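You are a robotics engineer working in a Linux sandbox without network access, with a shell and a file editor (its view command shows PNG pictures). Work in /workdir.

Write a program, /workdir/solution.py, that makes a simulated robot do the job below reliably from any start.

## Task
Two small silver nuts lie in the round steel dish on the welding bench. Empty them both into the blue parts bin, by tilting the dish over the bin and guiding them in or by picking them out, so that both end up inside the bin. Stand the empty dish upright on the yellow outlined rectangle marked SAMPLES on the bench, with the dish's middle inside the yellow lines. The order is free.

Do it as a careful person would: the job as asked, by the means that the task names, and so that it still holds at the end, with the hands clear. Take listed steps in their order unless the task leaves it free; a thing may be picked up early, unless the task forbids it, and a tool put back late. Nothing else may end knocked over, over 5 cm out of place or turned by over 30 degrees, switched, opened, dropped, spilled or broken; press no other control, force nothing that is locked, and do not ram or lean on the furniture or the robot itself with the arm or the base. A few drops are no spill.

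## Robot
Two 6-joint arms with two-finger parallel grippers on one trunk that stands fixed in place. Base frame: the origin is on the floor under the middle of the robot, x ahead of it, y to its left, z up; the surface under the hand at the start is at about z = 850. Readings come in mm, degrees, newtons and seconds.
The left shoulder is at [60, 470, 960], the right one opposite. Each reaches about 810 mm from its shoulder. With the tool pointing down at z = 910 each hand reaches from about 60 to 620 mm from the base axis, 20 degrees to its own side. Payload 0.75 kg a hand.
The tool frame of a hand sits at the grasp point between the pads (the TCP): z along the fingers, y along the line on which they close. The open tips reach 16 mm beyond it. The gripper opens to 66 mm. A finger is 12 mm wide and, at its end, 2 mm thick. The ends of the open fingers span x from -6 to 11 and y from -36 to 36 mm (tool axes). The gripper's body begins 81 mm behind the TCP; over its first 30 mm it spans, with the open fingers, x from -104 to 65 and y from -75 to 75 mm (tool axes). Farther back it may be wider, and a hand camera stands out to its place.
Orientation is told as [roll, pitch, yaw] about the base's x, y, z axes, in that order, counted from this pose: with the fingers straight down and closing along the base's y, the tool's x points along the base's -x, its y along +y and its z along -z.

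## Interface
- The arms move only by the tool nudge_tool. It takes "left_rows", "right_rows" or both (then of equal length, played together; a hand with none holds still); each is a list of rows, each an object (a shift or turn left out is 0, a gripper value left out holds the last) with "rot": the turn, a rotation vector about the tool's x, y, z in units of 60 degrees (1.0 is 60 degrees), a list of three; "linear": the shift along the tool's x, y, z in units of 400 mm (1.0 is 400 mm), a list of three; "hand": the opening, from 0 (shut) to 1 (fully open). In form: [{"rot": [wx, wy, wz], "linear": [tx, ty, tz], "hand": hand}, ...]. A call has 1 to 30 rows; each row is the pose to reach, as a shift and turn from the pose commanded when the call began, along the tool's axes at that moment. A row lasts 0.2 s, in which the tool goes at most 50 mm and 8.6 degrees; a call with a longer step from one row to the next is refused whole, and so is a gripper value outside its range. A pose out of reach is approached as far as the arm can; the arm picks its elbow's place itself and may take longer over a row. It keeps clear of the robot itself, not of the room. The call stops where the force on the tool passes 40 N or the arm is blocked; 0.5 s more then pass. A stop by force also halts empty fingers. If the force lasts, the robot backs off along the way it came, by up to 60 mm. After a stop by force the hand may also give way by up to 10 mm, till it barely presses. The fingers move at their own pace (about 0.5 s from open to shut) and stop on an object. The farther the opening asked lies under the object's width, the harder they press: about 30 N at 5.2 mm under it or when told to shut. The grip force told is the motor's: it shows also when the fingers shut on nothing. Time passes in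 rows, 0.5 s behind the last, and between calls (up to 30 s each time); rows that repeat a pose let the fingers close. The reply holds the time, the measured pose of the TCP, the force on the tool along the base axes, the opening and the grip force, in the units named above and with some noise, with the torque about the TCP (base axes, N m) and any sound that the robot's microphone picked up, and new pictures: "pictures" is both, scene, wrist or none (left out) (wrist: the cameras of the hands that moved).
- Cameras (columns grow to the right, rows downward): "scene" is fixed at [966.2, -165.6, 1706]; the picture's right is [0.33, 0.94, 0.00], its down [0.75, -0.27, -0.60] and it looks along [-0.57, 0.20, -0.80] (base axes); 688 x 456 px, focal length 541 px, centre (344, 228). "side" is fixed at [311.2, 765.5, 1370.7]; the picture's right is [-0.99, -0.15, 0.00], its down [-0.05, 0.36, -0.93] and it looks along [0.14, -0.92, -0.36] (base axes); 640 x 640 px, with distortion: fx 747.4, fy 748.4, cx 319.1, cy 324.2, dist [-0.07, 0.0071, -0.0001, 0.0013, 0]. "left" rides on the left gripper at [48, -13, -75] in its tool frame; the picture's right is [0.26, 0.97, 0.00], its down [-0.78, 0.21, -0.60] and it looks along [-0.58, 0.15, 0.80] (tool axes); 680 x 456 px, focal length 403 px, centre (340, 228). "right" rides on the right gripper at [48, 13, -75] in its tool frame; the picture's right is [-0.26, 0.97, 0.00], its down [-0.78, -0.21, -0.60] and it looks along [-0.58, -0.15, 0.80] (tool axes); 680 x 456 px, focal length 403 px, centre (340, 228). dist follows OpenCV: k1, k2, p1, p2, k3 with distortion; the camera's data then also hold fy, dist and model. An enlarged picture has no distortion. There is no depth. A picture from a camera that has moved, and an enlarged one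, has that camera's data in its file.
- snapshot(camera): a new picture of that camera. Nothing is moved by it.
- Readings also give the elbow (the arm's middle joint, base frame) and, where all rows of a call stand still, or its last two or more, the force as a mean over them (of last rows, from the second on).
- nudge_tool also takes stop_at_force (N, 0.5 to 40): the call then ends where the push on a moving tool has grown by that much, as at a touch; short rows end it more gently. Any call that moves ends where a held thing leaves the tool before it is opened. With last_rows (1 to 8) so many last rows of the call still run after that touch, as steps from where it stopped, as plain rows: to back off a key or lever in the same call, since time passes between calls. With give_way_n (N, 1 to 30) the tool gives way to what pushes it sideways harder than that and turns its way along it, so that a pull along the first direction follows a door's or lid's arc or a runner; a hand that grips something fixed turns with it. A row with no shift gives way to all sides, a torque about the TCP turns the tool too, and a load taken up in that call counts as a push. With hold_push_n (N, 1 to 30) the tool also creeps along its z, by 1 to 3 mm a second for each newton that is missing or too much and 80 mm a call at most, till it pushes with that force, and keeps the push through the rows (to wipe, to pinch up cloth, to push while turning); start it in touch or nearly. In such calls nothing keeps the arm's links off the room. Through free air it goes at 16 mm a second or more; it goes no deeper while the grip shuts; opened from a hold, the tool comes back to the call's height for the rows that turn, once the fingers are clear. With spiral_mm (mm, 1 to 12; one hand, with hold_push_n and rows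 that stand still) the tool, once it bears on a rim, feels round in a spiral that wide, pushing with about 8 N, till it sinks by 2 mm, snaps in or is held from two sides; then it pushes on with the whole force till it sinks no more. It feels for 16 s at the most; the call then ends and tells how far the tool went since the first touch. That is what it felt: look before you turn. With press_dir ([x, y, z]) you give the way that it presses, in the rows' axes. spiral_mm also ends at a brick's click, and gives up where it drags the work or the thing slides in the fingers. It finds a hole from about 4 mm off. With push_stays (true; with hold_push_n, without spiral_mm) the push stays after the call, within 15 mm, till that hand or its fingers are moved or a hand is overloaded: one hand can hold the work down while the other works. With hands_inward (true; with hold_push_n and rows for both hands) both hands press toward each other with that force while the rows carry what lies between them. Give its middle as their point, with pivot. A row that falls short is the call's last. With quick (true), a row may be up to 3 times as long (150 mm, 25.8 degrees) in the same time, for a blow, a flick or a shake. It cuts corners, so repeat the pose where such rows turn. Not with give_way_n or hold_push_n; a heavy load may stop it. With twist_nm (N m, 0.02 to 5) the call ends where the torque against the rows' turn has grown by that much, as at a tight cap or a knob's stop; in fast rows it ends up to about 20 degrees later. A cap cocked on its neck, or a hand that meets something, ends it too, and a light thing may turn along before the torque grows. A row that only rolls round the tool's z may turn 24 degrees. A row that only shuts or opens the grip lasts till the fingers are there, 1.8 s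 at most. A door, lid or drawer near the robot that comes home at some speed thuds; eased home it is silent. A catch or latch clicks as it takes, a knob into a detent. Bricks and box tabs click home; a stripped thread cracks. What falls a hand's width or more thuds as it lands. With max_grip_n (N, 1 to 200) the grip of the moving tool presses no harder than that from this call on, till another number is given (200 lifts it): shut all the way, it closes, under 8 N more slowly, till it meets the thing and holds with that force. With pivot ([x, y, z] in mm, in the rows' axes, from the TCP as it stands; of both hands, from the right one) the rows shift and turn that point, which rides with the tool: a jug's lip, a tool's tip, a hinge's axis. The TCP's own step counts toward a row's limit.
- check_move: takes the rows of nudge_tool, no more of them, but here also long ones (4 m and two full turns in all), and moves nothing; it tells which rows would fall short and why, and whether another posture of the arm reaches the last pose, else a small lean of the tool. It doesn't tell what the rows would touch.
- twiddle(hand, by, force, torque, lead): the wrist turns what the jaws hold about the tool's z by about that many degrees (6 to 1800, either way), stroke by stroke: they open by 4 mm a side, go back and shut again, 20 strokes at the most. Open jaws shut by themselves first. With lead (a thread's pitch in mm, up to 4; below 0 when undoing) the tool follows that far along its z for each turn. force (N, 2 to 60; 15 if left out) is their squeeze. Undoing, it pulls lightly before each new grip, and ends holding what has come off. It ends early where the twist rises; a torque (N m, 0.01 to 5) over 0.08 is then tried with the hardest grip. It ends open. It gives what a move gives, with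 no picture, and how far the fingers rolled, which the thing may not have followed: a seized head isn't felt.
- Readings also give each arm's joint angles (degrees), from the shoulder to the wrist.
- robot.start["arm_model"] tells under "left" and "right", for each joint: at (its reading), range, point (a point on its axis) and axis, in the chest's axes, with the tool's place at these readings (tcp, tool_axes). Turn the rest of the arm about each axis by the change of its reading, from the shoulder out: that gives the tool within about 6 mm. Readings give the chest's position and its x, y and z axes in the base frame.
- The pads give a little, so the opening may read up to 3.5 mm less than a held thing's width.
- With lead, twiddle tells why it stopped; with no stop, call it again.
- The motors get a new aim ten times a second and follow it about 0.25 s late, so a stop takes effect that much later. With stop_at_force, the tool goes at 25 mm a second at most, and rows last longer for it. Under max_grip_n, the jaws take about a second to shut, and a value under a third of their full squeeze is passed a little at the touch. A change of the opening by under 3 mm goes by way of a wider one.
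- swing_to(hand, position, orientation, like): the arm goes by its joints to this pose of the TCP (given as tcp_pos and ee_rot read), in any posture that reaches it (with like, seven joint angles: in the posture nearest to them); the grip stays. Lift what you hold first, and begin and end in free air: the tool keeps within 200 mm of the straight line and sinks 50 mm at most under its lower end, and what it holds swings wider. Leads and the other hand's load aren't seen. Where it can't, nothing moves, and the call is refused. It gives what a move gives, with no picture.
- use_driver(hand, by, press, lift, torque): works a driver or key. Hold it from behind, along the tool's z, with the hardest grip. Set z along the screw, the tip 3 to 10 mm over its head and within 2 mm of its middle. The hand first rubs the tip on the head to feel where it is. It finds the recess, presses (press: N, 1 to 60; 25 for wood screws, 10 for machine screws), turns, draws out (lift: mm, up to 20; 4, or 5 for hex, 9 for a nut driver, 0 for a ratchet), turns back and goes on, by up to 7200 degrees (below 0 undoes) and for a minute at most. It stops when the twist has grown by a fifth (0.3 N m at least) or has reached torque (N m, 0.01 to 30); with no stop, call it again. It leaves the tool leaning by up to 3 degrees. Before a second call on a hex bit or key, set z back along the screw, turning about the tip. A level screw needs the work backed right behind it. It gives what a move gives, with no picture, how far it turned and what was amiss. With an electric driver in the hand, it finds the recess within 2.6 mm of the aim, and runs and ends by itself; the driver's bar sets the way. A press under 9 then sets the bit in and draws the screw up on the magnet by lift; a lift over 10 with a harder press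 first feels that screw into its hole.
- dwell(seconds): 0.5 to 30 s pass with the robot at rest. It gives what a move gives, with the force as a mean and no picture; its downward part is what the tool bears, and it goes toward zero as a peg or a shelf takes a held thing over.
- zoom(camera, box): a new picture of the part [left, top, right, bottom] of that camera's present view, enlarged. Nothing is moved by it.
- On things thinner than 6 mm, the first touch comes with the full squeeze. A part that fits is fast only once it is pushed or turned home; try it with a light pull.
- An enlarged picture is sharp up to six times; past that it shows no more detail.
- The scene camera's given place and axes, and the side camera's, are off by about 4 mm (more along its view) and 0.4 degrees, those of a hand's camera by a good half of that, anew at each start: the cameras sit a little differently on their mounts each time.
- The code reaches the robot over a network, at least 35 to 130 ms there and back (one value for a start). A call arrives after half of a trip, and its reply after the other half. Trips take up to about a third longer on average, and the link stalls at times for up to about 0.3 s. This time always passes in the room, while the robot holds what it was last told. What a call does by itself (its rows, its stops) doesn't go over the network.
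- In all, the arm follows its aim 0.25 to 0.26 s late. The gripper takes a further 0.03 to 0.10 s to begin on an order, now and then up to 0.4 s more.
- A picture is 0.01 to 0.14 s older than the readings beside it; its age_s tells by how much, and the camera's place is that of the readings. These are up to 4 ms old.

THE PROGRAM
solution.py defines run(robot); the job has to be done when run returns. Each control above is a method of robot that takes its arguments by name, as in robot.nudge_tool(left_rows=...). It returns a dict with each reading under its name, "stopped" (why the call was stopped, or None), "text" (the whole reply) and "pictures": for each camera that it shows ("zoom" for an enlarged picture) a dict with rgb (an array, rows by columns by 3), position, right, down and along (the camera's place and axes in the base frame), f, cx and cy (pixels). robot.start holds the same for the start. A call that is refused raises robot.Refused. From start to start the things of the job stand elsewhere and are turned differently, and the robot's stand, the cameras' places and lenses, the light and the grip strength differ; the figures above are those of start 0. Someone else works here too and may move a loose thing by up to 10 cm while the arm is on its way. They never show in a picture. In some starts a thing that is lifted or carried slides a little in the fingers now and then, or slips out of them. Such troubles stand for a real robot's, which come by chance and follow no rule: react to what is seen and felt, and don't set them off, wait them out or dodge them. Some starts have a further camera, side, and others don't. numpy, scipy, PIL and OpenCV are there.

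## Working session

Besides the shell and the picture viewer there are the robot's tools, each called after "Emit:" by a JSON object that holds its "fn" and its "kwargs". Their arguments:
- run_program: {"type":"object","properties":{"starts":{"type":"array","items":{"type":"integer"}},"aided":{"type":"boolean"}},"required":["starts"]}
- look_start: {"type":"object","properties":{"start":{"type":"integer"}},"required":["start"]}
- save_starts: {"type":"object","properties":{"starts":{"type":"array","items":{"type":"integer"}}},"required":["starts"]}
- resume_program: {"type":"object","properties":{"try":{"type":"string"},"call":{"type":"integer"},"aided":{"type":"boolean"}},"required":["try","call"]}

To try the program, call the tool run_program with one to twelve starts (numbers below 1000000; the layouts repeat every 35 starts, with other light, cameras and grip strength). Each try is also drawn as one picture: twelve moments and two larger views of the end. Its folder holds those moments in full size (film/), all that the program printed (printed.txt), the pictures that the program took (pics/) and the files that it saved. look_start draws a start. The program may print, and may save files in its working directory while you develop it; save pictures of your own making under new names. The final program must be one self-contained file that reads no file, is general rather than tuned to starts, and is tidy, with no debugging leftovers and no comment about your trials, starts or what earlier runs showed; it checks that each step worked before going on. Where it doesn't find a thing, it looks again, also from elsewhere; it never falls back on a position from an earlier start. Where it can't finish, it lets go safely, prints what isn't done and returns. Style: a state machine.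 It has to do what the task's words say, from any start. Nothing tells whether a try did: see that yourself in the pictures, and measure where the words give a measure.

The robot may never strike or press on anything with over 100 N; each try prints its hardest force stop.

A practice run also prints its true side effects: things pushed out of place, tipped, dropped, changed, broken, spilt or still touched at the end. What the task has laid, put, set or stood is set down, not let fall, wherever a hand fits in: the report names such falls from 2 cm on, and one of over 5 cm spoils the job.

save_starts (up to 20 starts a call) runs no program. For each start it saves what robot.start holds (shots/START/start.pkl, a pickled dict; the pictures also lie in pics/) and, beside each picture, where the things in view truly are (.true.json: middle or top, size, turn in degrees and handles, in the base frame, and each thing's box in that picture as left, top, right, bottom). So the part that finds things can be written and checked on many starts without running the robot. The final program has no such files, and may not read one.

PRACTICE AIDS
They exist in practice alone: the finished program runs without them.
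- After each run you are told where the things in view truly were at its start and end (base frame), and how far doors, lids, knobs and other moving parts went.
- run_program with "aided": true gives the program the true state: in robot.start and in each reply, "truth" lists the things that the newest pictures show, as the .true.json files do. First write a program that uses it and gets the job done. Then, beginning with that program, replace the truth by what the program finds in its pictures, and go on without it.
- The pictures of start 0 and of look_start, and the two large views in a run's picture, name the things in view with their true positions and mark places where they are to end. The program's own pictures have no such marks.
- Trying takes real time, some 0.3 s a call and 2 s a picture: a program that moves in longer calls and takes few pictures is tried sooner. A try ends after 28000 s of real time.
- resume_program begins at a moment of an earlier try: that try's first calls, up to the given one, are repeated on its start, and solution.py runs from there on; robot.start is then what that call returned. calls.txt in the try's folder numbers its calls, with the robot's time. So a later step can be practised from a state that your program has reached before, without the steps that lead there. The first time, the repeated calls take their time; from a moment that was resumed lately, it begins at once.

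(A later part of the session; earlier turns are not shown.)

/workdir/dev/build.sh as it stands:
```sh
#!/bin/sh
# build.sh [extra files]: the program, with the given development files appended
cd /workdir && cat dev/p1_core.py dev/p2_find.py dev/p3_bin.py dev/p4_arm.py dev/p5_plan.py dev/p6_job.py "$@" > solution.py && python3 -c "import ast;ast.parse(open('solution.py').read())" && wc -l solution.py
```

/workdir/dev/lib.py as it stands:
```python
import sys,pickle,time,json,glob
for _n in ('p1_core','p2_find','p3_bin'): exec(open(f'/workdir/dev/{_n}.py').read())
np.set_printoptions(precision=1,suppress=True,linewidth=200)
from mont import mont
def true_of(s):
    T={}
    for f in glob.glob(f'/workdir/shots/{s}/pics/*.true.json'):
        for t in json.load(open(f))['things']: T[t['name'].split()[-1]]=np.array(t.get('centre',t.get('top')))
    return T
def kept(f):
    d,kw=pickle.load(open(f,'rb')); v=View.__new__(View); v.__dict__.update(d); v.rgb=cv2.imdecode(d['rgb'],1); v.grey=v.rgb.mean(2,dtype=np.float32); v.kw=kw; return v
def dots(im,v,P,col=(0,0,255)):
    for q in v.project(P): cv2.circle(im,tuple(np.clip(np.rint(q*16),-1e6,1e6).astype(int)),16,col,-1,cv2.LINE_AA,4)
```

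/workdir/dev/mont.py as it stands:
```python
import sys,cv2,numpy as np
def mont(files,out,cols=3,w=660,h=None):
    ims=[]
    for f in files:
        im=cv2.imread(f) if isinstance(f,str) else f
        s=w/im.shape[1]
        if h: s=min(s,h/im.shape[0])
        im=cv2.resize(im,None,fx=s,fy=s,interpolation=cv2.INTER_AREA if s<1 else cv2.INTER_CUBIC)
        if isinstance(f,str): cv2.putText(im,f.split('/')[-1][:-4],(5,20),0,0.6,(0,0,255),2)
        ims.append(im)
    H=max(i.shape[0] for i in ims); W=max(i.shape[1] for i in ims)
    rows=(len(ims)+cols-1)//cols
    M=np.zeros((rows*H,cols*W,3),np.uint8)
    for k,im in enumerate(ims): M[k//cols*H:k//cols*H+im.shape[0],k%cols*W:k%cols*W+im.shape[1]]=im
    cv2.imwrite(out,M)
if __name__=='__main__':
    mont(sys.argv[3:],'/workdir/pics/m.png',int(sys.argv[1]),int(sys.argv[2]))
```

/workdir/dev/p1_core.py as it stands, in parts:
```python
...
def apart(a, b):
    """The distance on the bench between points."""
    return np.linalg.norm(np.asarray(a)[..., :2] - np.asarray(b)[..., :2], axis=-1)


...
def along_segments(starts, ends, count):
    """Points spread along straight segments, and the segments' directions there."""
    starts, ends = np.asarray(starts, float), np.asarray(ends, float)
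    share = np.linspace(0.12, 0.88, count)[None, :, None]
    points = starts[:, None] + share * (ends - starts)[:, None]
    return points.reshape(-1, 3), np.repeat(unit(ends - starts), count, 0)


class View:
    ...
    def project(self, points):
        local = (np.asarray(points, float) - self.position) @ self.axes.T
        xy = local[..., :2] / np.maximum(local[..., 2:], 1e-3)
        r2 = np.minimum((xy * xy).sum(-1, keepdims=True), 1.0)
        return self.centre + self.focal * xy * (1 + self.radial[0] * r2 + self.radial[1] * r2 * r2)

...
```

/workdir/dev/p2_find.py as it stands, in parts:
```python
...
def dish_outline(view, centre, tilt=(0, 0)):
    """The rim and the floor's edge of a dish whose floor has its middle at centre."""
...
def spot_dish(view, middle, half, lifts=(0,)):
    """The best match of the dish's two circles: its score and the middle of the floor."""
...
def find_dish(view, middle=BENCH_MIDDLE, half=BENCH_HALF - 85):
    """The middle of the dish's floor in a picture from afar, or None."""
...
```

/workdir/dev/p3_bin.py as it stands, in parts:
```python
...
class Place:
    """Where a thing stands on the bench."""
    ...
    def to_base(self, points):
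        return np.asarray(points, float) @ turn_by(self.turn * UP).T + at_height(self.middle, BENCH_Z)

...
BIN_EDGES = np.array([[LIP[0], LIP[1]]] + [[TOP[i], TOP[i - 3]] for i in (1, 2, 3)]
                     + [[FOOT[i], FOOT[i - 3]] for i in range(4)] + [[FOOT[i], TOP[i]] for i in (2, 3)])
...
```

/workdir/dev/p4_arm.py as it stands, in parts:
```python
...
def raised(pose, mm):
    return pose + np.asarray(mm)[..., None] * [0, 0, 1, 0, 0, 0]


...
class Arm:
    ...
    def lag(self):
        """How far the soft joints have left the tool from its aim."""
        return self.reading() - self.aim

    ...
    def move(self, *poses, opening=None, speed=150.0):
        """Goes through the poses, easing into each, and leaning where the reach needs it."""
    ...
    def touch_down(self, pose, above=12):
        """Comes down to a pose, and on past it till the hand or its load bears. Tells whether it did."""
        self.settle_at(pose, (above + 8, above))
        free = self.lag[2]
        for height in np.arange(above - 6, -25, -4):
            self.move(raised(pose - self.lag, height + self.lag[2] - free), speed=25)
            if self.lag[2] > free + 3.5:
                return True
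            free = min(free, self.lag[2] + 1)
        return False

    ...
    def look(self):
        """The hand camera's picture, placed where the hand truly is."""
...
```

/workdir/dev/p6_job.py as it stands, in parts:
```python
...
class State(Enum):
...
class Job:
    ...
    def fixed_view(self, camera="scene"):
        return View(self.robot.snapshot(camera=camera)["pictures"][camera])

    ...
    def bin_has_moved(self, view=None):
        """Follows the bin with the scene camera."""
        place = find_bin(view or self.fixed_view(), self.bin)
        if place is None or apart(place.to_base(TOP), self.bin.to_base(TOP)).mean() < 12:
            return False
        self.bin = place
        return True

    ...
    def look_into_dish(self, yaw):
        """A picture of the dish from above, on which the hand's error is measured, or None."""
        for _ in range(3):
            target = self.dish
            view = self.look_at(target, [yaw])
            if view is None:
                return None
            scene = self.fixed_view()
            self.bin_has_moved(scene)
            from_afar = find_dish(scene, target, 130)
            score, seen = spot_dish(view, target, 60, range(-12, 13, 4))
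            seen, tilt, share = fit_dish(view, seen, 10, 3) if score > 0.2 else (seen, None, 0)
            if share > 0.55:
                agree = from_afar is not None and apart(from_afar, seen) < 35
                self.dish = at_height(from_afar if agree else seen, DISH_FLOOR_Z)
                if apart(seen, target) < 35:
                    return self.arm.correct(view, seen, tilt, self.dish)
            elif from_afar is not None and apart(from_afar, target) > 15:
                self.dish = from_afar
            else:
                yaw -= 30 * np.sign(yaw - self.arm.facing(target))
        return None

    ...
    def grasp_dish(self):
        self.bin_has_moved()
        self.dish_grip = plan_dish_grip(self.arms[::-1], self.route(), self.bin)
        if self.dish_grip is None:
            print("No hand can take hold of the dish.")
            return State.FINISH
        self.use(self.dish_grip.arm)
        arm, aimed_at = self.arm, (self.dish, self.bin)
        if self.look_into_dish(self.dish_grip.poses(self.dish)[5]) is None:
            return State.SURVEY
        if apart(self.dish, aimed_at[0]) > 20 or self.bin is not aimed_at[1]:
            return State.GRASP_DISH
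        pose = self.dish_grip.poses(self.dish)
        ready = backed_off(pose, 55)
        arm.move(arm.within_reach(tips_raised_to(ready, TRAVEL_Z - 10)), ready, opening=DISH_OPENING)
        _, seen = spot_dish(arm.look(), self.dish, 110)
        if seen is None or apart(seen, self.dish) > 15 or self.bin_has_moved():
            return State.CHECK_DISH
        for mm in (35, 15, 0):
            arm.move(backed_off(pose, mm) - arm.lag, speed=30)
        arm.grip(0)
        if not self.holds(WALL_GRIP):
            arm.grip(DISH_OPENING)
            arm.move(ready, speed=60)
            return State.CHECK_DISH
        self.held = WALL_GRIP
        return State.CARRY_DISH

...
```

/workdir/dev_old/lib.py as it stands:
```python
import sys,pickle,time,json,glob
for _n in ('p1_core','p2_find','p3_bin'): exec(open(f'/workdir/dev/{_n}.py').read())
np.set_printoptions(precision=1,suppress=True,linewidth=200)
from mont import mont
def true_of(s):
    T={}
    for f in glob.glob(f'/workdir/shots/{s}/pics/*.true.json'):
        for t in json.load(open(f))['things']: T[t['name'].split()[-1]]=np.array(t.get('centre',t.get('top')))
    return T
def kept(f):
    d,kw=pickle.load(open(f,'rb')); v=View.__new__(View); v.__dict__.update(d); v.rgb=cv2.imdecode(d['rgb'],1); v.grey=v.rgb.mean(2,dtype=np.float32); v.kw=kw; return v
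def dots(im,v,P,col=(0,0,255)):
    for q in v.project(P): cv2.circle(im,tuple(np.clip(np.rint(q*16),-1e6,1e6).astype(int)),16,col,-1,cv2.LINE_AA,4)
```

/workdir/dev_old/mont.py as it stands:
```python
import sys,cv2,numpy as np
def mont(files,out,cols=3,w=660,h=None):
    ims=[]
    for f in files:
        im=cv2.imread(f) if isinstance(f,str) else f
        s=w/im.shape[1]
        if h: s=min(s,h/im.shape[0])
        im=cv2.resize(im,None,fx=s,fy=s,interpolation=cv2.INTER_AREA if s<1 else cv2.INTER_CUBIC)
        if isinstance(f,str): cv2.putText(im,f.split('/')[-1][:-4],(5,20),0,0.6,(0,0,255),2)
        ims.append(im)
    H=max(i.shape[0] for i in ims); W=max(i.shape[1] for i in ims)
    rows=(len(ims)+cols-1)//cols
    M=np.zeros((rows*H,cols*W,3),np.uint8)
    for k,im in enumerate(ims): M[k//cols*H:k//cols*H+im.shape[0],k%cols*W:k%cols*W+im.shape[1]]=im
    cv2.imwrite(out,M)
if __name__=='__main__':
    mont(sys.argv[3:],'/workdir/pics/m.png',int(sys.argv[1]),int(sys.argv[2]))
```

```bash
cd /workdir && cat > dev/show.py <<'E'
# show.py cols width files(pkl): kept views with the believed dish and bin drawn in
from lib import *
ims=[]
for f in sys.argv[3:]:
    v=kept(f); im=v.rgb[...,::-1].copy()
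    if v.kw.get('dish') is not None: dots(im,v,dish_outline(v,v.kw['dish'])[0][::3])
    if v.kw.get('bin') is not None: dots(im,v,Place(*v.kw['bin']).to_base(along_segments(BIN_EDGES[:,0],BIN_EDGES[:,1],10)[0]),(0,255,0))
    cv2.putText(im,'/'.join(f.split('/')[-2:])[4:-4],(5,20),0,0.65,(0,0,255),2); ims.append(im)
mont(ims,'/workdir/pics/m.png',int(sys.argv[1]),int(sys.argv[2]))
E
python3 dev/show.py 3 640 runs/006_start9/v02[0-2]* runs/006_start16/v02[0-2]*; tail -32 runs/006_start16/trace.txt | cut -c1-170 | grep -v _bin
```

```text
  r t=155.1 tips [366.3  44.  867.5] [ 18.4 -11.1 -30.8] lag [-1.  -1.6  3.7  0.1  0.3 -0.1] F [ -7 -11   2] op 36.0 0.0
  r t=156.6 tips [366.6  44.3 865.9] [ 18.4 -11.1 -30.8] lag [-0.7 -1.3  2.1  0.1  0.1 -0.1] F [-4 -7  3] op 2.6 32.9
== carry_dish counted [array([-19.6,  14.6,   8. ]), array([-10.2,  -6.3,  12.5])]
  r t=158.8 tips [364.2  40.2 882.2] [ 18.9 -11.2 -30.7] lag [ -2.   -5.2 -30.5  -2.9   1.7   0. ] F [  0   0 -13] op 2.6 33.2
  view 44 scene
    plan_spot [ 536. -113.]
  r t=161.5 tips [328.1 -89.  882.8] [ 18.  -12.7 -35.3] lag [ -1.7   0.2 -15.1  -1.5   1.4   0.3] F [ 9 16 -6] op 2.6 33.1
  view 45 scene
  r t=164.6 tips [ 478.3 -152.7  896. ] [ 13.2 -17.6 -53.1] lag [-5.1 -0.4 -2.  -0.1  0.7  0.2] F [-14 -11  -3] op 2.6 33.3
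  view 46 scene
  r t=166.2 tips [ 483.7 -154.2  889.2] [ 13.3 -18.3 -53.3] lag [-4.9 -2.2 -2.7 -0.3  1.4 -0.1] F [-14 -10  -2] op 2.6 33.3
  r t=167.4 tips [ 487.7 -150.2  887.3] [ 13.5 -19.  -53. ] lag [-1.1 -0.3  2.4  0.2  0.5 -0.2] F [2 2 4] op 2.6 32.6
  r t=169.0 tips [ 484.3 -152.8  875.9] [ 13.  -18.1 -52.9] lag [-0.5 -0.8  2.3  0.3  0.2 -0.2] F [2 2 3] op 2.6 33.3
  r t=170.3 tips [ 483.1 -152.3  870.9] [ 12.9 -17.8 -52.9] lag [-0.9 -0.7  1.4  0.2  0.4 -0.4] F [0 0 2] op 2.6 33.4
  r t=171.5 tips [ 483.  -152.2  867. ] [ 13.  -18.  -52.7] lag [-1.4 -0.6  1.4  0.1  0.7 -0.5] F [ 0 -2  5] op 2.6 33.4
  r t=172.8 tips [ 484.7 -151.   866.3] [ 13.1 -18.3 -52.6] lag [-0.4  0.6  4.6  0.4  0.4 -0.1] F [ 5  1 10] op 2.6 33.4
  r t=174.0 tips [ 484.9 -151.1  865.6] [ 12.8 -18.  -53. ] lag [ 0.7  1.7  7.9  0.9 -0.3  0.2] F [ 3  2 13] op 2.6 33.4
  r t=175.5 tips [ 484.4 -151.   864.2] [ 12.8 -18.  -53. ] lag [ 0.2  1.8  6.5  0.9 -0.2  0.1] F [2 1 6] op 35.5 0.1
  r t=177.1 tips [ 469.3 -162.7  888.4] [ 12.8 -18.  -53. ] lag [ -0.7   0.2 -10.9  -0.    1.1   0.1] F [13 12 -5] op 35.5 0.0
  r t=178.9 tips [ 469.4 -162.6 1005.6] [ 12.8 -18.  -53. ] lag [ -0.5   0.4 -14.3  -0.5   1.6   0.1] F [ 0  0 -8] op 35.5 0.0
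== check_dish counted [array([-19.6,  14.6,   8. ]), array([-10.2,  -6.3,  12.5])]
  r t=181.6 tips [ 299.3 -344.5 1092. ] [  0.   0. -53.] lag [ 1.1  2.9 -2.   0.5  0.2  0.1] F [10  6  6] op 35.5 0.0
  view 47 scene
    spot_dish 0.78 [ 535.5 -105.   864. ]
    fit_dish [ 533.9 -107.2  863.1] [ 0.3 -0.2] 0.71
== finish counted [array([-19.6,  14.6,   8. ]), array([-10.2,  -6.3,  12.5])]
```

View /workdir/pics/m.png

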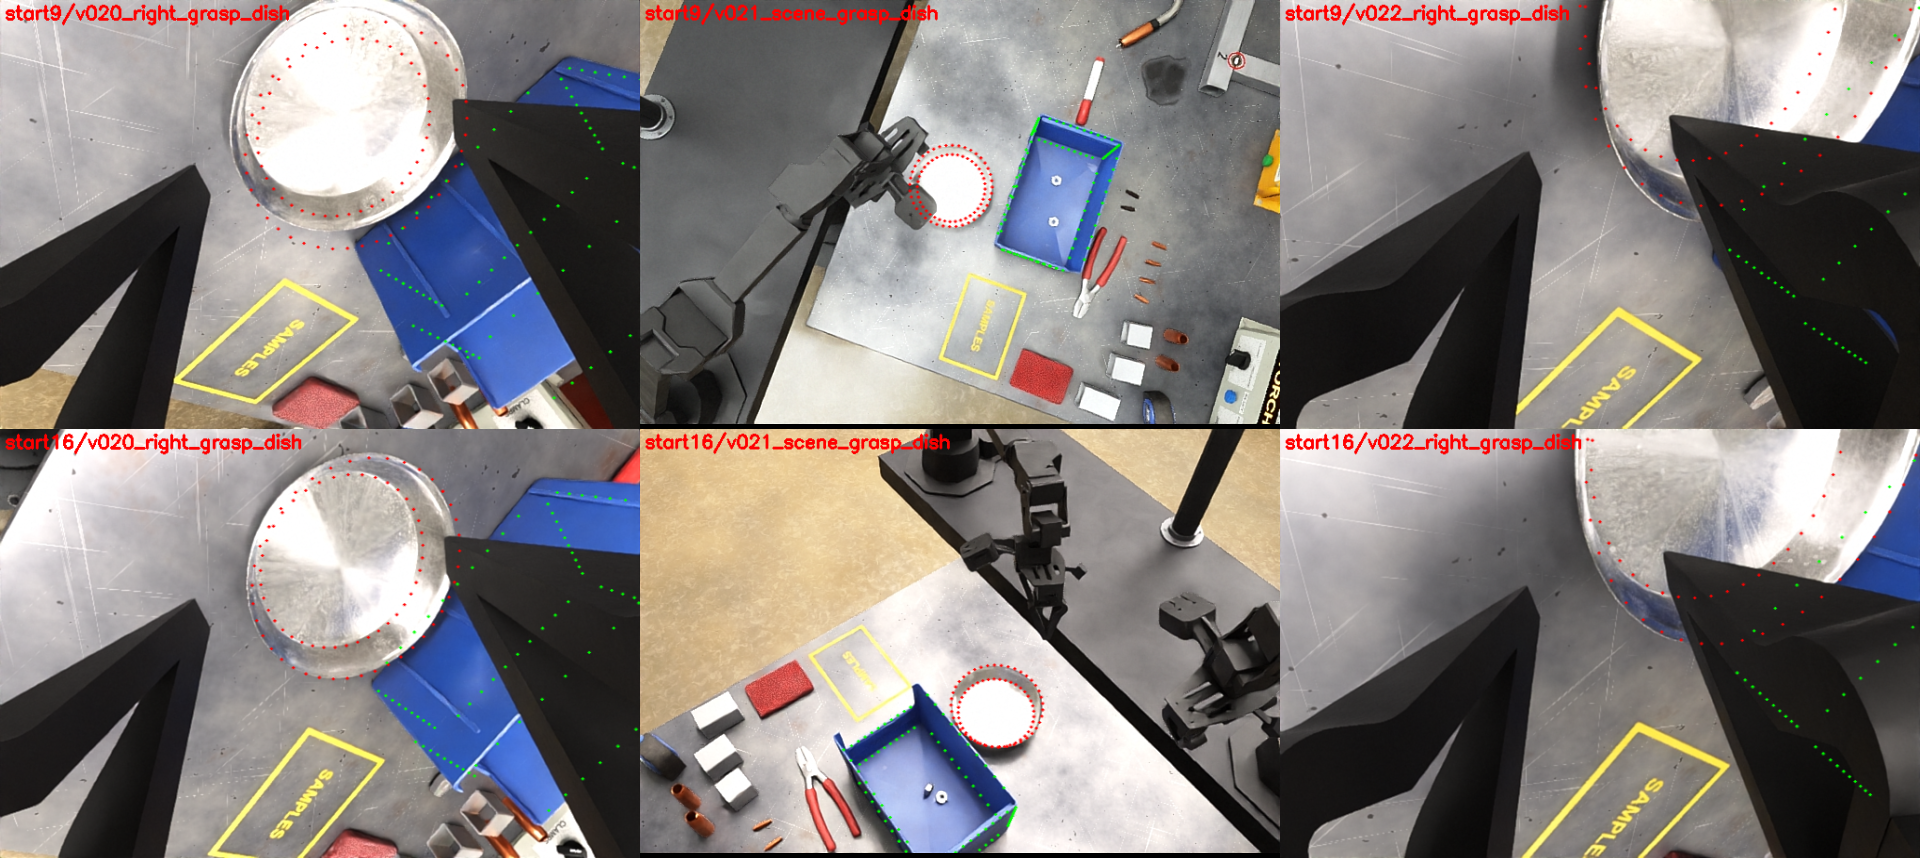

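```bash
cd /workdir && python3 - <<'E'
s=open('dev/p6_job.py').read()
s=s.replace('''        _, seen = spot_dish(arm.look(), self.dish, 110)
        if seen is None or apart(seen, self.dish) > 15 or self.bin_has_moved():
            return State.CHECK_DISH
''','''        scene = self.fixed_view()
        seen = find_dish(scene, self.dish, 130)
        if self.bin_has_moved(scene) or seen is not None and apart(seen, self.dish) > 15:
            return State.CHECK_DISH
''')
open('dev/p6_job.py','w').write(s)
s=open('dev/p4_arm.py').read()
s=s.replace('''            if self.lag[2] > free + 3.5:
                return True''','''            if self.lag[2] > free + 3.5:
                self.move(raised(self.goal, self.lag[2] - free))
                return True''')
open('dev/p4_arm.py','w').write(s)
E
dev/build.sh dev/hooks.py
```

```text
1256 solution.py
```

Emit:
{"fn": "run_program", "kwargs": {"starts": [40,41,42,43,44,45,46,47]}}

```text
start 40: the program ran to its end; ended at 149 s after 103 calls; force stops 0; side effects: none; picture: runs/007_start40/film.png
truly, at the start (base frame, mm): M10 nut middle [390.0, 80.0, 868.0], turned -90.0 degrees; parts bin middle [570.0, 100.0, 912.0], turned 0.0 degrees; M10 nut middle [390.0, 35.0, 868.0], turned -90.0 degrees; steel parts dish middle [390.0, 60.0, 871.0], turned -90.0 degrees; yellow marked square top [530.0, -160.0, 850.0], turned -90.0 degrees
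truly, at the end (base frame, mm): M10 nut middle [558.0, 144.0, 858.0], turned -122.0 degrees; parts bin middle [570.0, 100.0, 912.0], turned 0.0 degrees; M10 nut middle [566.0, 90.0, 858.0], turned -112.0 degrees; steel parts dish middle [531.0, -158.0, 871.0], turned -113.0 degrees; yellow marked square top [530.0, -160.0, 850.0], turned -90.0 degrees; marker pen middle [575.0, 325.0, 859.0], turned -88.0 degrees
Done: both nuts are in the bin and the dish stands on the yellow rectangle.

start 41: the program ran to its end; ended at 124 s after 87 calls; force stops 0; side effects: none; picture: runs/007_start41/film.png
truly, at the start (base frame, mm): M10 nut middle [440.0, 130.0, 868.0], turned -90.0 degrees; parts bin middle [620.0, 150.0, 912.0], turned 0.0 degrees; M10 nut middle [440.0, 85.0, 868.0], turned -90.0 degrees; steel parts dish middle [440.0, 110.0, 871.0], turned -90.0 degrees; yellow marked square top [580.0, -110.0, 850.0], turned -90.0 degrees
truly, at the end (base frame, mm): M10 nut middle [595.0, 211.0, 858.0], turned -53.0 degrees; parts bin middle [620.0, 150.0, 912.0], turned 0.0 degrees; M10 nut middle [622.0, 192.0, 858.0], turned -119.0 degrees; steel parts dish middle [578.0, -105.0, 871.0], turned -110.0 degrees; yellow marked square top [580.0, -110.0, 850.0], turned -90.0 degrees; marker pen middle [625.0, 375.0, 859.0], turned -88.0 degrees
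Done: both nuts are in the bin and the dish stands on the yellow rectangle.

start 42: the program ran to its end; ended at 126 s after 86 calls; force stops 0; side effects: none; picture: runs/007_start42/film.png
truly, at the start (base frame, mm): M10 nut middle [440.0, 80.0, 868.0], turned -90.0 degrees; parts bin middle [620.0, 100.0, 912.0], turned 0.0 degrees; M10 nut middle [440.0, 35.0, 868.0], turned -90.0 degrees; steel parts dish middle [440.0, 60.0, 871.0], turned -90.0 degrees; yellow marked square top [580.0, -160.0, 850.0], turned -90.0 degrees
truly, at the end (base frame, mm): M10 nut middle [644.0, 151.0, 858.0], turned -69.0 degrees; parts bin middle [620.0, 100.0, 912.0], turned 0.0 degrees; M10 nut middle [621.0, 176.0, 862.0], turned -173.0 degrees; steel parts dish middle [578.0, -156.0, 871.0], turned -112.0 degrees; yellow marked square top [580.0, -160.0, 850.0], turned -90.0 degrees; marker pen middle [625.0, 325.0, 859.0], turned -88.0 degrees
DELIVER_NUT was interrupted: stopped in row 4 (left hand): the held thing left the tool; the commanded pose is now the measured one
Done: both nuts are in the bin and the dish stands on the yellow rectangle.

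start 43: the program ran to its end; ended at 125 s after 87 calls; force stops 0; side effects: none; picture: runs/007_start43/film.png
truly, at the start (base frame, mm): M10 nut middle [390.0, 130.0, 868.0], turned -90.0 degrees; parts bin middle [570.0, 150.0, 912.0], turned 0.0 degrees; M10 nut middle [390.0, 85.0, 868.0], turned -90.0 degrees; steel parts dish middle [390.0, 110.0, 871.0], turned -90.0 degrees; yellow marked square top [530.0, -110.0, 850.0], turned -90.0 degrees
truly, at the end (base frame, mm): M10 nut middle [551.0, 164.0, 858.0], turned -122.0 degrees; parts bin middle [570.0, 150.0, 912.0], turned 0.0 degrees; M10 nut middle [564.0, 149.0, 858.0], turned -16.0 degrees; steel parts dish middle [517.0, -102.0, 871.0], turned -100.0 degrees; yellow marked square top [530.0, -110.0, 850.0], turned -90.0 degrees; marker pen middle [575.0, 375.0, 859.0], turned -88.0 degrees
Done: both nuts are in the bin and the dish stands on the yellow rectangle.

start 44: the program ran to its end; ended at 124 s after 85 calls; force stops 0; side effects: none; picture: runs/007_start44/film.png
truly, at the start (base frame, mm): M10 nut middle [390.0, 80.0, 868.0], turned -90.0 degrees; parts bin middle [570.0, 100.0, 912.0], turned 0.0 degrees; M10 nut middle [390.0, 35.0, 868.0], turned -90.0 degrees; steel parts dish middle [390.0, 60.0, 871.0], turned -90.0 degrees; yellow marked square top [530.0, -160.0, 850.0], turned -90.0 degrees
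truly, at the end (base frame, mm): M10 nut middle [576.0, 96.0, 858.0], turned -134.0 degrees; parts bin middle [570.0, 100.0, 912.0], turned 0.0 degrees; M10 nut middle [574.0, 167.0, 862.0], turned -155.0 degrees; steel parts dish middle [515.0, -152.0, 871.0], turned -102.0 degrees; yellow marked square top [530.0, -160.0, 850.0], turned -90.0 degrees; marker pen middle [575.0, 325.0, 859.0], turned -88.0 degrees
Done: both nuts are in the bin and the dish stands on the yellow rectangle.

start 45: the program ran to its end; ended at 199 s after 129 calls; force stops 0; side effects: none; picture: runs/007_start45/film.png
truly, at the start (base frame, mm): M10 nut middle [440.0, 80.0, 868.0], turned -90.0 degrees; parts bin middle [620.0, 100.0, 912.0], turned 0.0 degrees; M10 nut middle [440.0, 35.0, 868.0], turned -90.0 degrees; steel parts dish middle [440.0, 60.0, 871.0], turned -90.0 degrees; yellow marked square top [580.0, -160.0, 850.0], turned -90.0 degrees
truly, at the end (base frame, mm): M10 nut middle [617.0, 132.0, 858.0], turned -24.0 degrees; parts bin middle [620.0, 100.0, 912.0], turned 0.0 degrees; M10 nut middle [643.0, 143.0, 858.0], turned -179.0 degrees; steel parts dish middle [581.0, -162.0, 871.0], turned -105.0 degrees; yellow marked square top [580.0, -160.0, 850.0], turned -90.0 degrees; marker pen middle [625.0, 325.0, 859.0], turned -88.0 degrees
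CARRY_DISH was interrupted: stopped in row 8 (right hand): the held thing left the tool; the commanded pose is now the measured one
CARRY_DISH was interrupted: stopped in row 8 (right hand): the held thing left the tool; the commanded pose is now the measured one
Done: both nuts are in the bin and the dish stands on the yellow rectangle.

start 46: the program ran to its end; ended at 127 s after 85 calls; force stops 0; side effects: none; picture: runs/007_start46/film.png
truly, at the start (base frame, mm): M10 nut middle [390.0, 130.0, 868.0], turned -90.0 degrees; parts bin middle [570.0, 150.0, 912.0], turned 0.0 degrees; M10 nut middle [390.0, 85.0, 868.0], turned -90.0 degrees; steel parts dish middle [390.0, 110.0, 871.0], turned -90.0 degrees; yellow marked square top [530.0, -110.0, 850.0], turned -90.0 degrees
truly, at the end (base frame, mm): M10 nut middle [545.0, 165.0, 858.0], turned -117.0 degrees; parts bin middle [570.0, 150.0, 912.0], turned 0.0 degrees; M10 nut middle [561.0, 144.0, 858.0], turned -75.0 degrees; steel parts dish middle [519.0, -105.0, 871.0], turned -100.0 degrees; yellow marked square top [530.0, -110.0, 850.0], turned -90.0 degrees; marker pen middle [575.0, 375.0, 859.0], turned -88.0 degrees
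Done: both nuts are in the bin and the dish stands on the yellow rectangle.

start 47: the program ran to its end; ended at 122 s after 85 calls; force stops 0; side effects: none; picture: runs/007_start47/film.png
truly, at the start (base frame, mm): M10 nut middle [390.0, 80.0, 868.0], turned -90.0 degrees; parts bin middle [570.0, 100.0, 912.0], turned 0.0 degrees; M10 nut middle [390.0, 35.0, 868.0], turned -90.0 degrees; steel parts dish middle [390.0, 60.0, 871.0], turned -90.0 degrees; yellow marked square top [530.0, -160.0, 850.0], turned -90.0 degrees
truly, at the end (base frame, mm): M10 nut middle [552.0, 133.0, 858.0], turned -120.0 degrees; parts bin middle [570.0, 100.0, 912.0], turned 0.0 degrees; M10 nut middle [574.0, 166.0, 862.0], turned -164.0 degrees; steel parts dish middle [518.0, -154.0, 871.0], turned -102.0 degrees; yellow marked square top [530.0, -160.0, 850.0], turned -90.0 degrees; marker pen middle [575.0, 325.0, 859.0], turned -88.0 degrees
truly, parts that move: brush start button slides from 0 (shut) to 4 (open) mm: -0 at the start, -0 to -0 on the way, -0 at the end
Done: both nuts are in the bin and the dish stands on the yellow rectangle.
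```

```bash
cd /workdir && cat > dev/sumup.sh <<'E'
#!/bin/bash
for d in "$@"; do echo "$(basename $d): $(grep -E '^==|^BIN|stopped' $d/trace.txt | sed -E 's/^== ([a-z_]+).*/\1/; s/^BIN MOVED.*/BINMOVED/; s/.*stopped.*: the held.*/SLIP/; s/.*stopped.*/STOP/' | tr '\n' ' ' | sed 's/find_nut pick_nut deliver_nut check_bin/NUT/g; s/check_dish grasp_dish carry_dish check_dish/DISH/g')"; done
E
chmod +x dev/sumup.sh; dev/sumup.sh runs/007*; awk '/== grasp_dish/{c++} c>=1' runs/007_start45/trace.txt | grep -vE '_bin|view' | cut -c1-165 | head -60
```

```text
007_start40: survey NUT find_nut pick_nut NUT find_nut DISH finish 
007_start41: survey NUT NUT find_nut DISH finish 
007_start42: survey find_nut pick_nut deliver_nut SLIP recover survey NUT find_nut DISH finish 
007_start43: survey NUT NUT find_nut DISH finish 
007_start44: survey NUT NUT find_nut DISH finish 
007_start45: survey NUT NUT find_nut check_dish grasp_dish carry_dish SLIP recover survey find_nut check_dish grasp_dish carry_dish SLIP recover survey find_nut check_dish grasp_dish DISH finish 
007_start46: survey NUT NUT find_nut DISH finish 
007_start47: survey NUT NUT find_nut DISH finish 
== grasp_dish counted [array([19.5, 42.6,  8. ]), array([-6.3, 33. ,  8. ])]
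    plan_spot [ 574. -155.]
    plan_dish_grip grip right 0 -90
  r t=95.7 tips [ 341.4   62.4 1013.3] [ 16.4 -11.4 -34.8] lag [-0.1 -1.9  3.3  0.1  0.1  0. ] F [-14 -29 -11] op 66.0 0.0
    spot_dish 0.44 [433.   67.2 864. ]
    fit_dish [432.6  66.5 864.2] [-0.1  0.2] 0.79
    spot_dish 0.58 [432.5  62.2 868. ]
    fit_dish [435.7  59.9 866.7] [2.7 1.1] 0.79
    error right [-6.1 14.  -4.5 -2.7 -1.1  0. ] mount [ 2.2 -0.1 -5. ]
  r t=99.6 tips [382.5  -2.2 929.6] [ 18.1 -12.6 -34.8] lag [-1.   1.9  8.5  0.6 -0.3 -0.1] F [3 4 6] op 36.0 0.2
    spot_dish 0.46 [432.1  66.  864. ]
    fit_dish [432.   66.4 863.8] [ 0.2 -0. ] 0.81
  r t=102.4 tips [387.6   0.3 900. ] [ 17.5 -12.3 -34.6] lag [-1.1  0.2  6.   0.5 -0.  -0.2] F [-3 -2  4] op 36.0 0.2
  r t=104.1 tips [391.1   5.  881.1] [ 17.6 -12.5 -34.6] lag [-1.9 -2.8  3.3 -0.   0.4 -0.3] F [-12 -15   0] op 36.0 0.0
  r t=105.5 tips [396.4  12.3 869.9] [ 18.1 -13.  -34.5] lag [-0.8 -3.1  3.2 -0.2  0.2  0.1] F [-12 -16   1] op 36.0 0.1
  r t=106.9 tips [397.9  14.4 871.5] [ 18.1 -13.  -34.5] lag [ 0.6 -1.1  4.8  0.3 -0.3 -0.2] F [-5 -8  3] op 3.1 33.3
== carry_dish counted [array([19.5, 42.6,  8. ]), array([-6.3, 33. ,  8. ])]
  r t=108.9 tips [391.1   7.9 883.4] [ 18.1 -12.6 -34.8] lag [ -3.6  -4.2 -29.3  -2.3   1.9   0.1] F [ -1   0 -12] op 3.1 33.2
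    plan_spot [ 574. -155.]
  r t=111.4 tips [364.8 -99.1 895.5] [ 16.5 -13.2 -39.4] lag [0. 0. 0. 0. 0. 0.] F [-10 -10  -2] op 0.0 25.4 stopped in row 8 (right hand): the held thing left the t
== recover counted [array([19.5, 42.6,  8. ]), array([-6.3, 33. ,  8. ])]
  r t=112.7 tips [364.9 -97.9 895.2] [ 16.5 -13.2 -39.4] lag [ 0.2  1.2 -0.3 -0.1  0.1  0.1] F [-10 -11  -2] op 0.0 25.6
  r t=114.6 tips [ 366.1  -95.7 1002.5] [ 16.5 -13.2 -39.4] lag [  1.8   3.8 -17.3  -1.6   1.6   0.1] F [ 0  0 -9] op 0.0 25.2
== survey counted [array([19.5, 42.6,  8. ]), array([-6.3, 33. ,  8. ])]
    spot_dish 0.53 [415.5  45.  864. ]
    fit_dish [413.7  45.2 863.6] [ 0.3 -0.1] 0.78
== find_nut counted [array([19.5, 42.6,  8. ]), array([-6.3, 33. ,  8. ])]
== check_dish counted [array([19.5, 42.6,  8. ]), array([-6.3, 33. ,  8. ])]
  r t=118.6 tips [ 301.6 -341.7 1089.2] [  0.    0.  -39.4] lag [ 4.2  6.3 -4.9  0.2  0.8 -0.1] F [9 4 2] op 0.0 25.5
    spot_dish 0.52 [415.5  45.  864. ]
    fit_dish [413.8  45.1 863. ] [ 0.2 -0.2] 0.84
== grasp_dish counted [array([19.5, 42.6,  8. ]), array([-6.3, 33. ,  8. ])]
    plan_spot [ 574. -155.]
    plan_dish_grip grip right 0 -90
  r t=123.8 tips [ 337.    57.5 1009.4] [ 11.5  -7.9 -34.5] lag [ 2.3  2.3 -0.6 -0.1  0.1  0.1] F [-16 -29 -12] op 65.8 0.0
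    spot_dish 0.48 [416.3  44.6 864. ]
    fit_dish [414.7  45.1 863.9] [ 0.1 -0. ] 0.77
    spot_dish 0.55 [415.8  45.6 864. ]
    fit_dish [416.   45.5 863.8] [-0.5  0.1] 0.85
    error right [-7.7 12.2 -4.3 -2.1 -1.2  0. ] mount [ 2.2 -0.1 -5. ]
  r t=127.5 tips [366.9 -21.4 926.1] [ 18.1 -12.5 -34.6] lag [ 1.   4.3  5.   0.2 -0.3 -0.1] F [2 4 7] op 35.8 0.2
    spot_dish 0.52 [415.7  44.6 864. ]
    fit_dish [413.9  45.5 863.6] [0.2 0.1] 0.80
  r t=130.3 tips [370.5 -18.6 901.8] [ 17.9 -12.2 -34.5] lag [ 1.4  5.3  4.4  0.2 -0.3  0.1] F [2 4 6] op 35.8 0.0
  r t=131.9 tips [372.8 -15.4 881.4] [ 17.9 -12.1 -34.6] lag [-0.1  3.5  1.9 -0.3 -0.1  0.2] F [-4 -4  4] op 35.8 0.1
  r t=133.3 tips [376.1 -10.5 867.8] [ 18.4 -12.4 -34.8] lag [-1.4  1.9 -0.3 -0.6  0.3  0.1] F [-12 -15   1] op 35.8 0.0
  r t=134.8 tips [378.3  -8.1 870.2] [ 18.4 -12.4 -34.8] lag [ 0.7  4.1  2.   0.2 -0.2 -0. ] F [-4 -5  5] op 2.4 32.7
== carry_dish counted [array([19.5, 42.6,  8. ]), array([-6.3, 33. ,  8. ])]
  r t=136.8 tips [376.3 -11.1 886.8] [ 18.1 -12.5 -34.6] lag [ -0.8  -1.7 -25.9  -2.4   1.9  -0.3] F [ -3  -4 -11] op 2.4 33.1
    plan_spot [ 574. -155.]
  r t=139.5 tips [ 388.6 -125.1  886.5] [ 14.9 -14.1 -44. ] lag [0. 0. 0. 0. 0. 0.] F [-10 -11  -3] op 0.0 26.1 stopped in row 8 (right hand): the held thing left th
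== recover counted [array([19.5, 42.6,  8. ]), array([-6.3, 33. ,  8. ])]
  r t=140.7 tips [ 388.8 -124.7  886.8] [ 14.9 -14.1 -44. ] lag [ 0.2  0.4  0.3  0.1 -0.1 -0. ] F [-10  -9  -2] op 0.0 26.2
  r t=142.6 tips [ 388.8 -124.3 1004.6] [ 14.9 -14.1 -44. ] lag [  0.5   1.1 -15.2  -1.2   1.3   0. ] F [ -1   0 -10] op 0.0 25.8
== survey counted [array([19.5, 42.6,  8. ]), array([-6.3, 33. ,  8. ])]
    spot_dish 0.60 [409.5   9.  864. ]
    fit_dish [408.    9.1 864.2] [ 0.1 -0.1] 0.76
== find_nut counted [array([19.5, 42.6,  8. ]), array([-6.3, 33. ,  8. ])]
== check_dish counted [array([19.5, 42.6,  8. ]), array([-6.3, 33. ,  8. ])]
  r t=146.5 tips [ 300.2 -343.6 1090.4] [  0.   0. -44.] lag [ 2.5  4.2 -3.6  0.5  0.5  0.3] F [10  5  4] op 0.0 26.1
```

```bash
cd /workdir && awk '/== grasp_dish/{c++} c>=1' runs/007_start44/trace.txt | grep -vE '_bin|view' | cut -c1-165 | head -40; grep -B12 -A22 'held thing' runs/007_start42/trace.txt | grep -vE 'view' | cut -c1-165
```

```text
== grasp_dish counted [array([ 7.4, -3. ,  8. ]), array([ 5. , 67.7, 12.5])]
    plan_spot [ 522. -157.]
    plan_dish_grip grip right 0 -90
  r t=90.2 tips [ 299.4   64.4 1011.9] [ 13.7  -8.3 -31.1] lag [ 0.5 -1.   1.9  0.2 -0.   0.3] F [-10 -25  -9] op 66.0 0.1
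    spot_dish 0.85 [384.4  65.2 864. ]
    fit_dish [382.2  64.4 864.9] [-0.1 -0.3] 0.77
    spot_dish 0.48 [376.4  72.2 864. ]
    fit_dish [379.3  72.  864.3] [4.1 1.9] 0.83
    error right [-2.5  3.9 -2.5 -4.1 -1.9  0. ] mount [-0.3  1.2 -2.7]
  r t=94.9 tips [337.9  -8.5 928.8] [ 18.8 -11.4 -31.1] lag [ 0.2  0.7  7.8  0.5 -0.1  0.1] F [1 2 7] op 35.9 0.0
    spot_dish 0.73 [383.2  65.4 864. ]
    fit_dish [381.9  64.5 863.8] [ 0.2 -0.1] 0.69
  r t=97.4 tips [341.8  -3.8 899.2] [ 18.4 -11.2 -31.2] lag [ 0.4 -0.2  4.5  0.5 -0.1 -0. ] F [-2 -4  3] op 35.9 0.0
  r t=98.8 tips [344.2   1.6 882.1] [ 18.4 -11.2 -31. ] lag [-0.7 -2.   2.7  0.1  0.2 -0.1] F [ -8 -12   1] op 35.9 0.1
  r t=100.2 tips [348.3   8.2 869.3] [ 18.8 -11.5 -31. ] lag [-0.8 -2.   2.1 -0.3  0.3 -0.3] F [ -8 -13   2] op 35.9 0.1
  r t=101.6 tips [351.1   9.9 871.4] [ 18.8 -11.5 -31. ] lag [ 1.9 -0.4  4.1  0.3 -0.2 -0.3] F [-3 -7  3] op 2.3 30.3
== carry_dish counted [array([ 7.4, -3. ,  8. ]), array([ 5. , 67.7, 12.5])]
  r t=103.5 tips [345.8   2.9 886.4] [ 18.8 -11.4 -31.1] lag [ -2.1  -4.7 -26.3  -2.5   1.4  -0.1] F [  2   1 -12] op 2.6 30.2
    plan_spot [ 522. -157.]
  r t=106.2 tips [ 311.2 -130.3  886. ] [ 17.7 -13.1 -36.6] lag [ -1.5  -1.  -11.8  -1.6   1.4   0.3] F [10 14 -6] op 2.6 30.0
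  r t=109.3 tips [ 463.7 -193.8  895.7] [ 12.3 -18.2 -55.9] lag [-3.9 -0.1 -2.2  0.1  0.6 -0.1] F [-12  -6  -4] op 2.6 30.0
  r t=110.8 tips [ 466.5 -194.4  889.7] [ 12.2 -18.8 -55.8] lag [-5.1 -0.8 -2.5 -0.1  1.2 -0.1] F [-12  -7  -1] op 2.6 29.9
  r t=111.9 tips [ 471.9 -192.4  886.5] [ 12.4 -19.4 -55.7] lag [-1.2  0.5  2.   0.2  0.4 -0.1] F [2 1 4] op 2.6 29.8
  r t=113.3 tips [ 469.  -193.9  875.2] [ 12.1 -18.6 -55.8] lag [-0.   0.4  1.2  0.2  0.1 -0.3] F [1 1 3] op 2.6 30.0
  r t=114.5 tips [ 468.  -193.   872.7] [ 12.1 -18.3 -55.6] lag [ 0.2  1.1  2.7  0.6  0.  -0. ] F [3 1 5] op 2.3 30.6
  r t=115.7 tips [ 468.2 -193.1  872.2] [ 11.7 -18.2 -55.9] lag [ 0.6  1.6  6.2  0.9 -0.1  0.2] F [-1  0  7] op 2.3 29.5
  r t=116.9 tips [ 467.6 -193.1  872.2] [ 11.7 -18.2 -55.9] lag [ 0.   1.6  2.   0.8 -0.  -0.1] F [-5 -3  2] op 2.3 29.8
  r t=118.3 tips [ 467.9 -194.1  871.8] [ 11.7 -18.2 -55.9] lag [ 0.3  0.7  1.6  0.5 -0.  -0.1] F [-4 -3  0] op 36.4 0.1
  r t=119.9 tips [ 453.6 -202.4  901.9] [ 11.7 -18.2 -55.9] lag [ 0.3  1.6 -9.9 -0.1  1.1 -0. ] F [13  9 -4] op 36.4 0.1
  r t=121.5 tips [ 453.  -203.5 1006.1] [ 11.7 -18.2 -55.9] lag [ -0.1   0.5 -13.8  -0.5   1.6  -0. ] F [ 1  0 -8] op 36.4 0.0
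== check_dish counted [array([ 7.4, -3. ,  8. ]), array([ 5. , 67.7, 12.5])]
  r t=123.9 tips [ 301.4 -346.4 1091.2] [  0.    0.  -55.9] lag [ 3.3  0.9 -2.9  0.9  0.5  0. ] F [11  6  6] op 36.4 0.3
    spot_dish 0.80 [ 507. -147.  864.]
    fit_dish [ 506.7 -145.1  867.6] [ 0.1 -0.1] 0.69
== finish counted [array([ 7.4, -3. ,  8. ]), array([ 5. , 67.7, 12.5])]
  l t=27.8 tips [ 632.7  138.7 1021.1] [  -5.8  -31.3 -180.2] lag [-1.8 -0.8  1.2 -0.5  0.3  0. ] F [-22  17  -8] op 16.1 27.9
    spot_bin Place([626.   96.4] 359.3) 0.84
    fit_bin Place([625.8  95.9] 359.5) -2.37 [0.1 0. ] 0.83
    spot_bin Place([634.1  97.1] 351.6) 0.86
    fit_bin Place([625.5  96.1] 359.5) 7.40 [ 0.5 -1.1] 0.70
    error left [11.7  6.5 -7.1 -2.3  5.3  0. ] mount [-0.8  1.7  2.3]
    plan_release [ 617.1  141.2  922.    -5.7  -17.1 -180.2]
  l t=29.7 tips [ 626.6  138.3 1007.3] [ -11.1  -26.1 -180.2] lag [  0.4  -2.2 -12.5   0.1   1.2  -0.1] F [-10   8  -8] op 16.1 28.2
  l t=31.3 tips [622.9 140.  964.2] [  -7.8  -20.5 -180.2] lag [-1.3 -1.7  6.5 -0.9 -0.1 -0. ] F [ 4 -2  6] op 16.0 27.7
  l t=33.3 tips [625.1 141.2 927.9] [  -4.9  -17.  -180.2] lag [-0.8 -0.3  1.8 -0.3  0.4  0.3] F [-20  15  -3] op 16.0 28.0
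  l t=34.6 tips [624.3 141.2 904. ] [  -4.7  -15.6 -180.4] lag [0. 0. 0. 0. 0. 0.] F [-18  12  -6] op 0.0 21.5 stopped in row 4 (left hand): the held thing left the 
== recover counted []
  l t=35.8 tips [625.1 141.4 905.6] [  -4.7  -15.6 -180.4] lag [ 0.7  0.2  1.5 -0.1 -0.2 -0. ] F [-19  14  -7] op 0.0 21.6
  l t=37.5 tips [ 625.6  140.8 1005.6] [ -10.6  -25.5 -180.4] lag [  1.6  -0.5 -14.2   0.6   1.1  -0.2] F [ 30 -22   9] op 0.0 21.3
== survey counted []
    spot_bin Place([622.4  96.3] -1.0) 0.85
    fit_bin Place([626.3  96.7] -1.2) -1.76 [0.1 0.1] 0.85
    spot_dish 0.34 [448.5  55.5 864. ]
    fit_dish [448.4  57.1 864.1] [-0.1 -0.2] 0.61
== find_nut counted []
  l t=43.4 tips [453.9 125.3 999.3] [  0.    0.  -91.2] lag [  4.   -0.8 -10.7   0.8  -0.   -0.2] F [ 16 -16   3] op 65.9 0.0
    spot_bin Place([625.8  96.8] -0.5) 0.89
    fit_bin Place([624.7  95.3] -0.4) -2.47 [ 0.2 -0.1] 0.93
    spot_dish 0.54 [449.4  56.6 864. ]
    fit_dish [448.   56.1 864.3] [ 0.4 -0.1] 0.83
    spot_dish 0.56 [445.9  53.1 856. ]
    fit_dish [445.4  54.5 860. ] [-0.6  1. ] 0.96
    error left [11.5  6.3 -2.3 -1.6  4.2  0. ] mount [-0.8  1.7  2.3]
    spot_nuts Nut([448.6  76.5 868. ] 0 0.75) Nut([440.5 113.4 868. ] 0 0.27) Nut([477.8 105.3 868. ] 50 0.27)
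== pick_nut counted []
```

```bash
cd /workdir && cat > dev/crop.py <<'E'
# crop.py cols width half files(pkl): kept views cropped round the hand's fingertips
from lib import *
ims=[]; half=int(sys.argv[3])
for f in sys.argv[4:]:
    v=kept(f); im=v.rgb[...,::-1].copy(); u=v.project(v.kw['pose'][:3]+[20,30,-20]).astype(int); u=np.clip(u,half,v.size-half)
    im=cv2.resize(im[u[1]-half:u[1]+half,u[0]-half:u[0]+half],(480,480),interpolation=cv2.INTER_CUBIC)
    cv2.putText(im,'/'.join(f.split('/')[-2:])[4:-4],(5,20),0,0.65,(0,0,255),2); ims.append(im)
mont(ims,'/workdir/pics/m.png',int(sys.argv[1]),int(sys.argv[2]))
E
python3 dev/crop.py 5 380 85 runs/007_start4[345]/v*scene_carry_dish* runs/007_start47/v*scene_carry_dish*; ls runs/007_start45/film
```

```text
00_0s.png
01_16s.png
02_38s.png
03_55s.png
04_79s.png
05_92s.png
06_119s.png
07_135s.png
08_155s.png
09_169s.png
10_196s.png
11_199s.png
```

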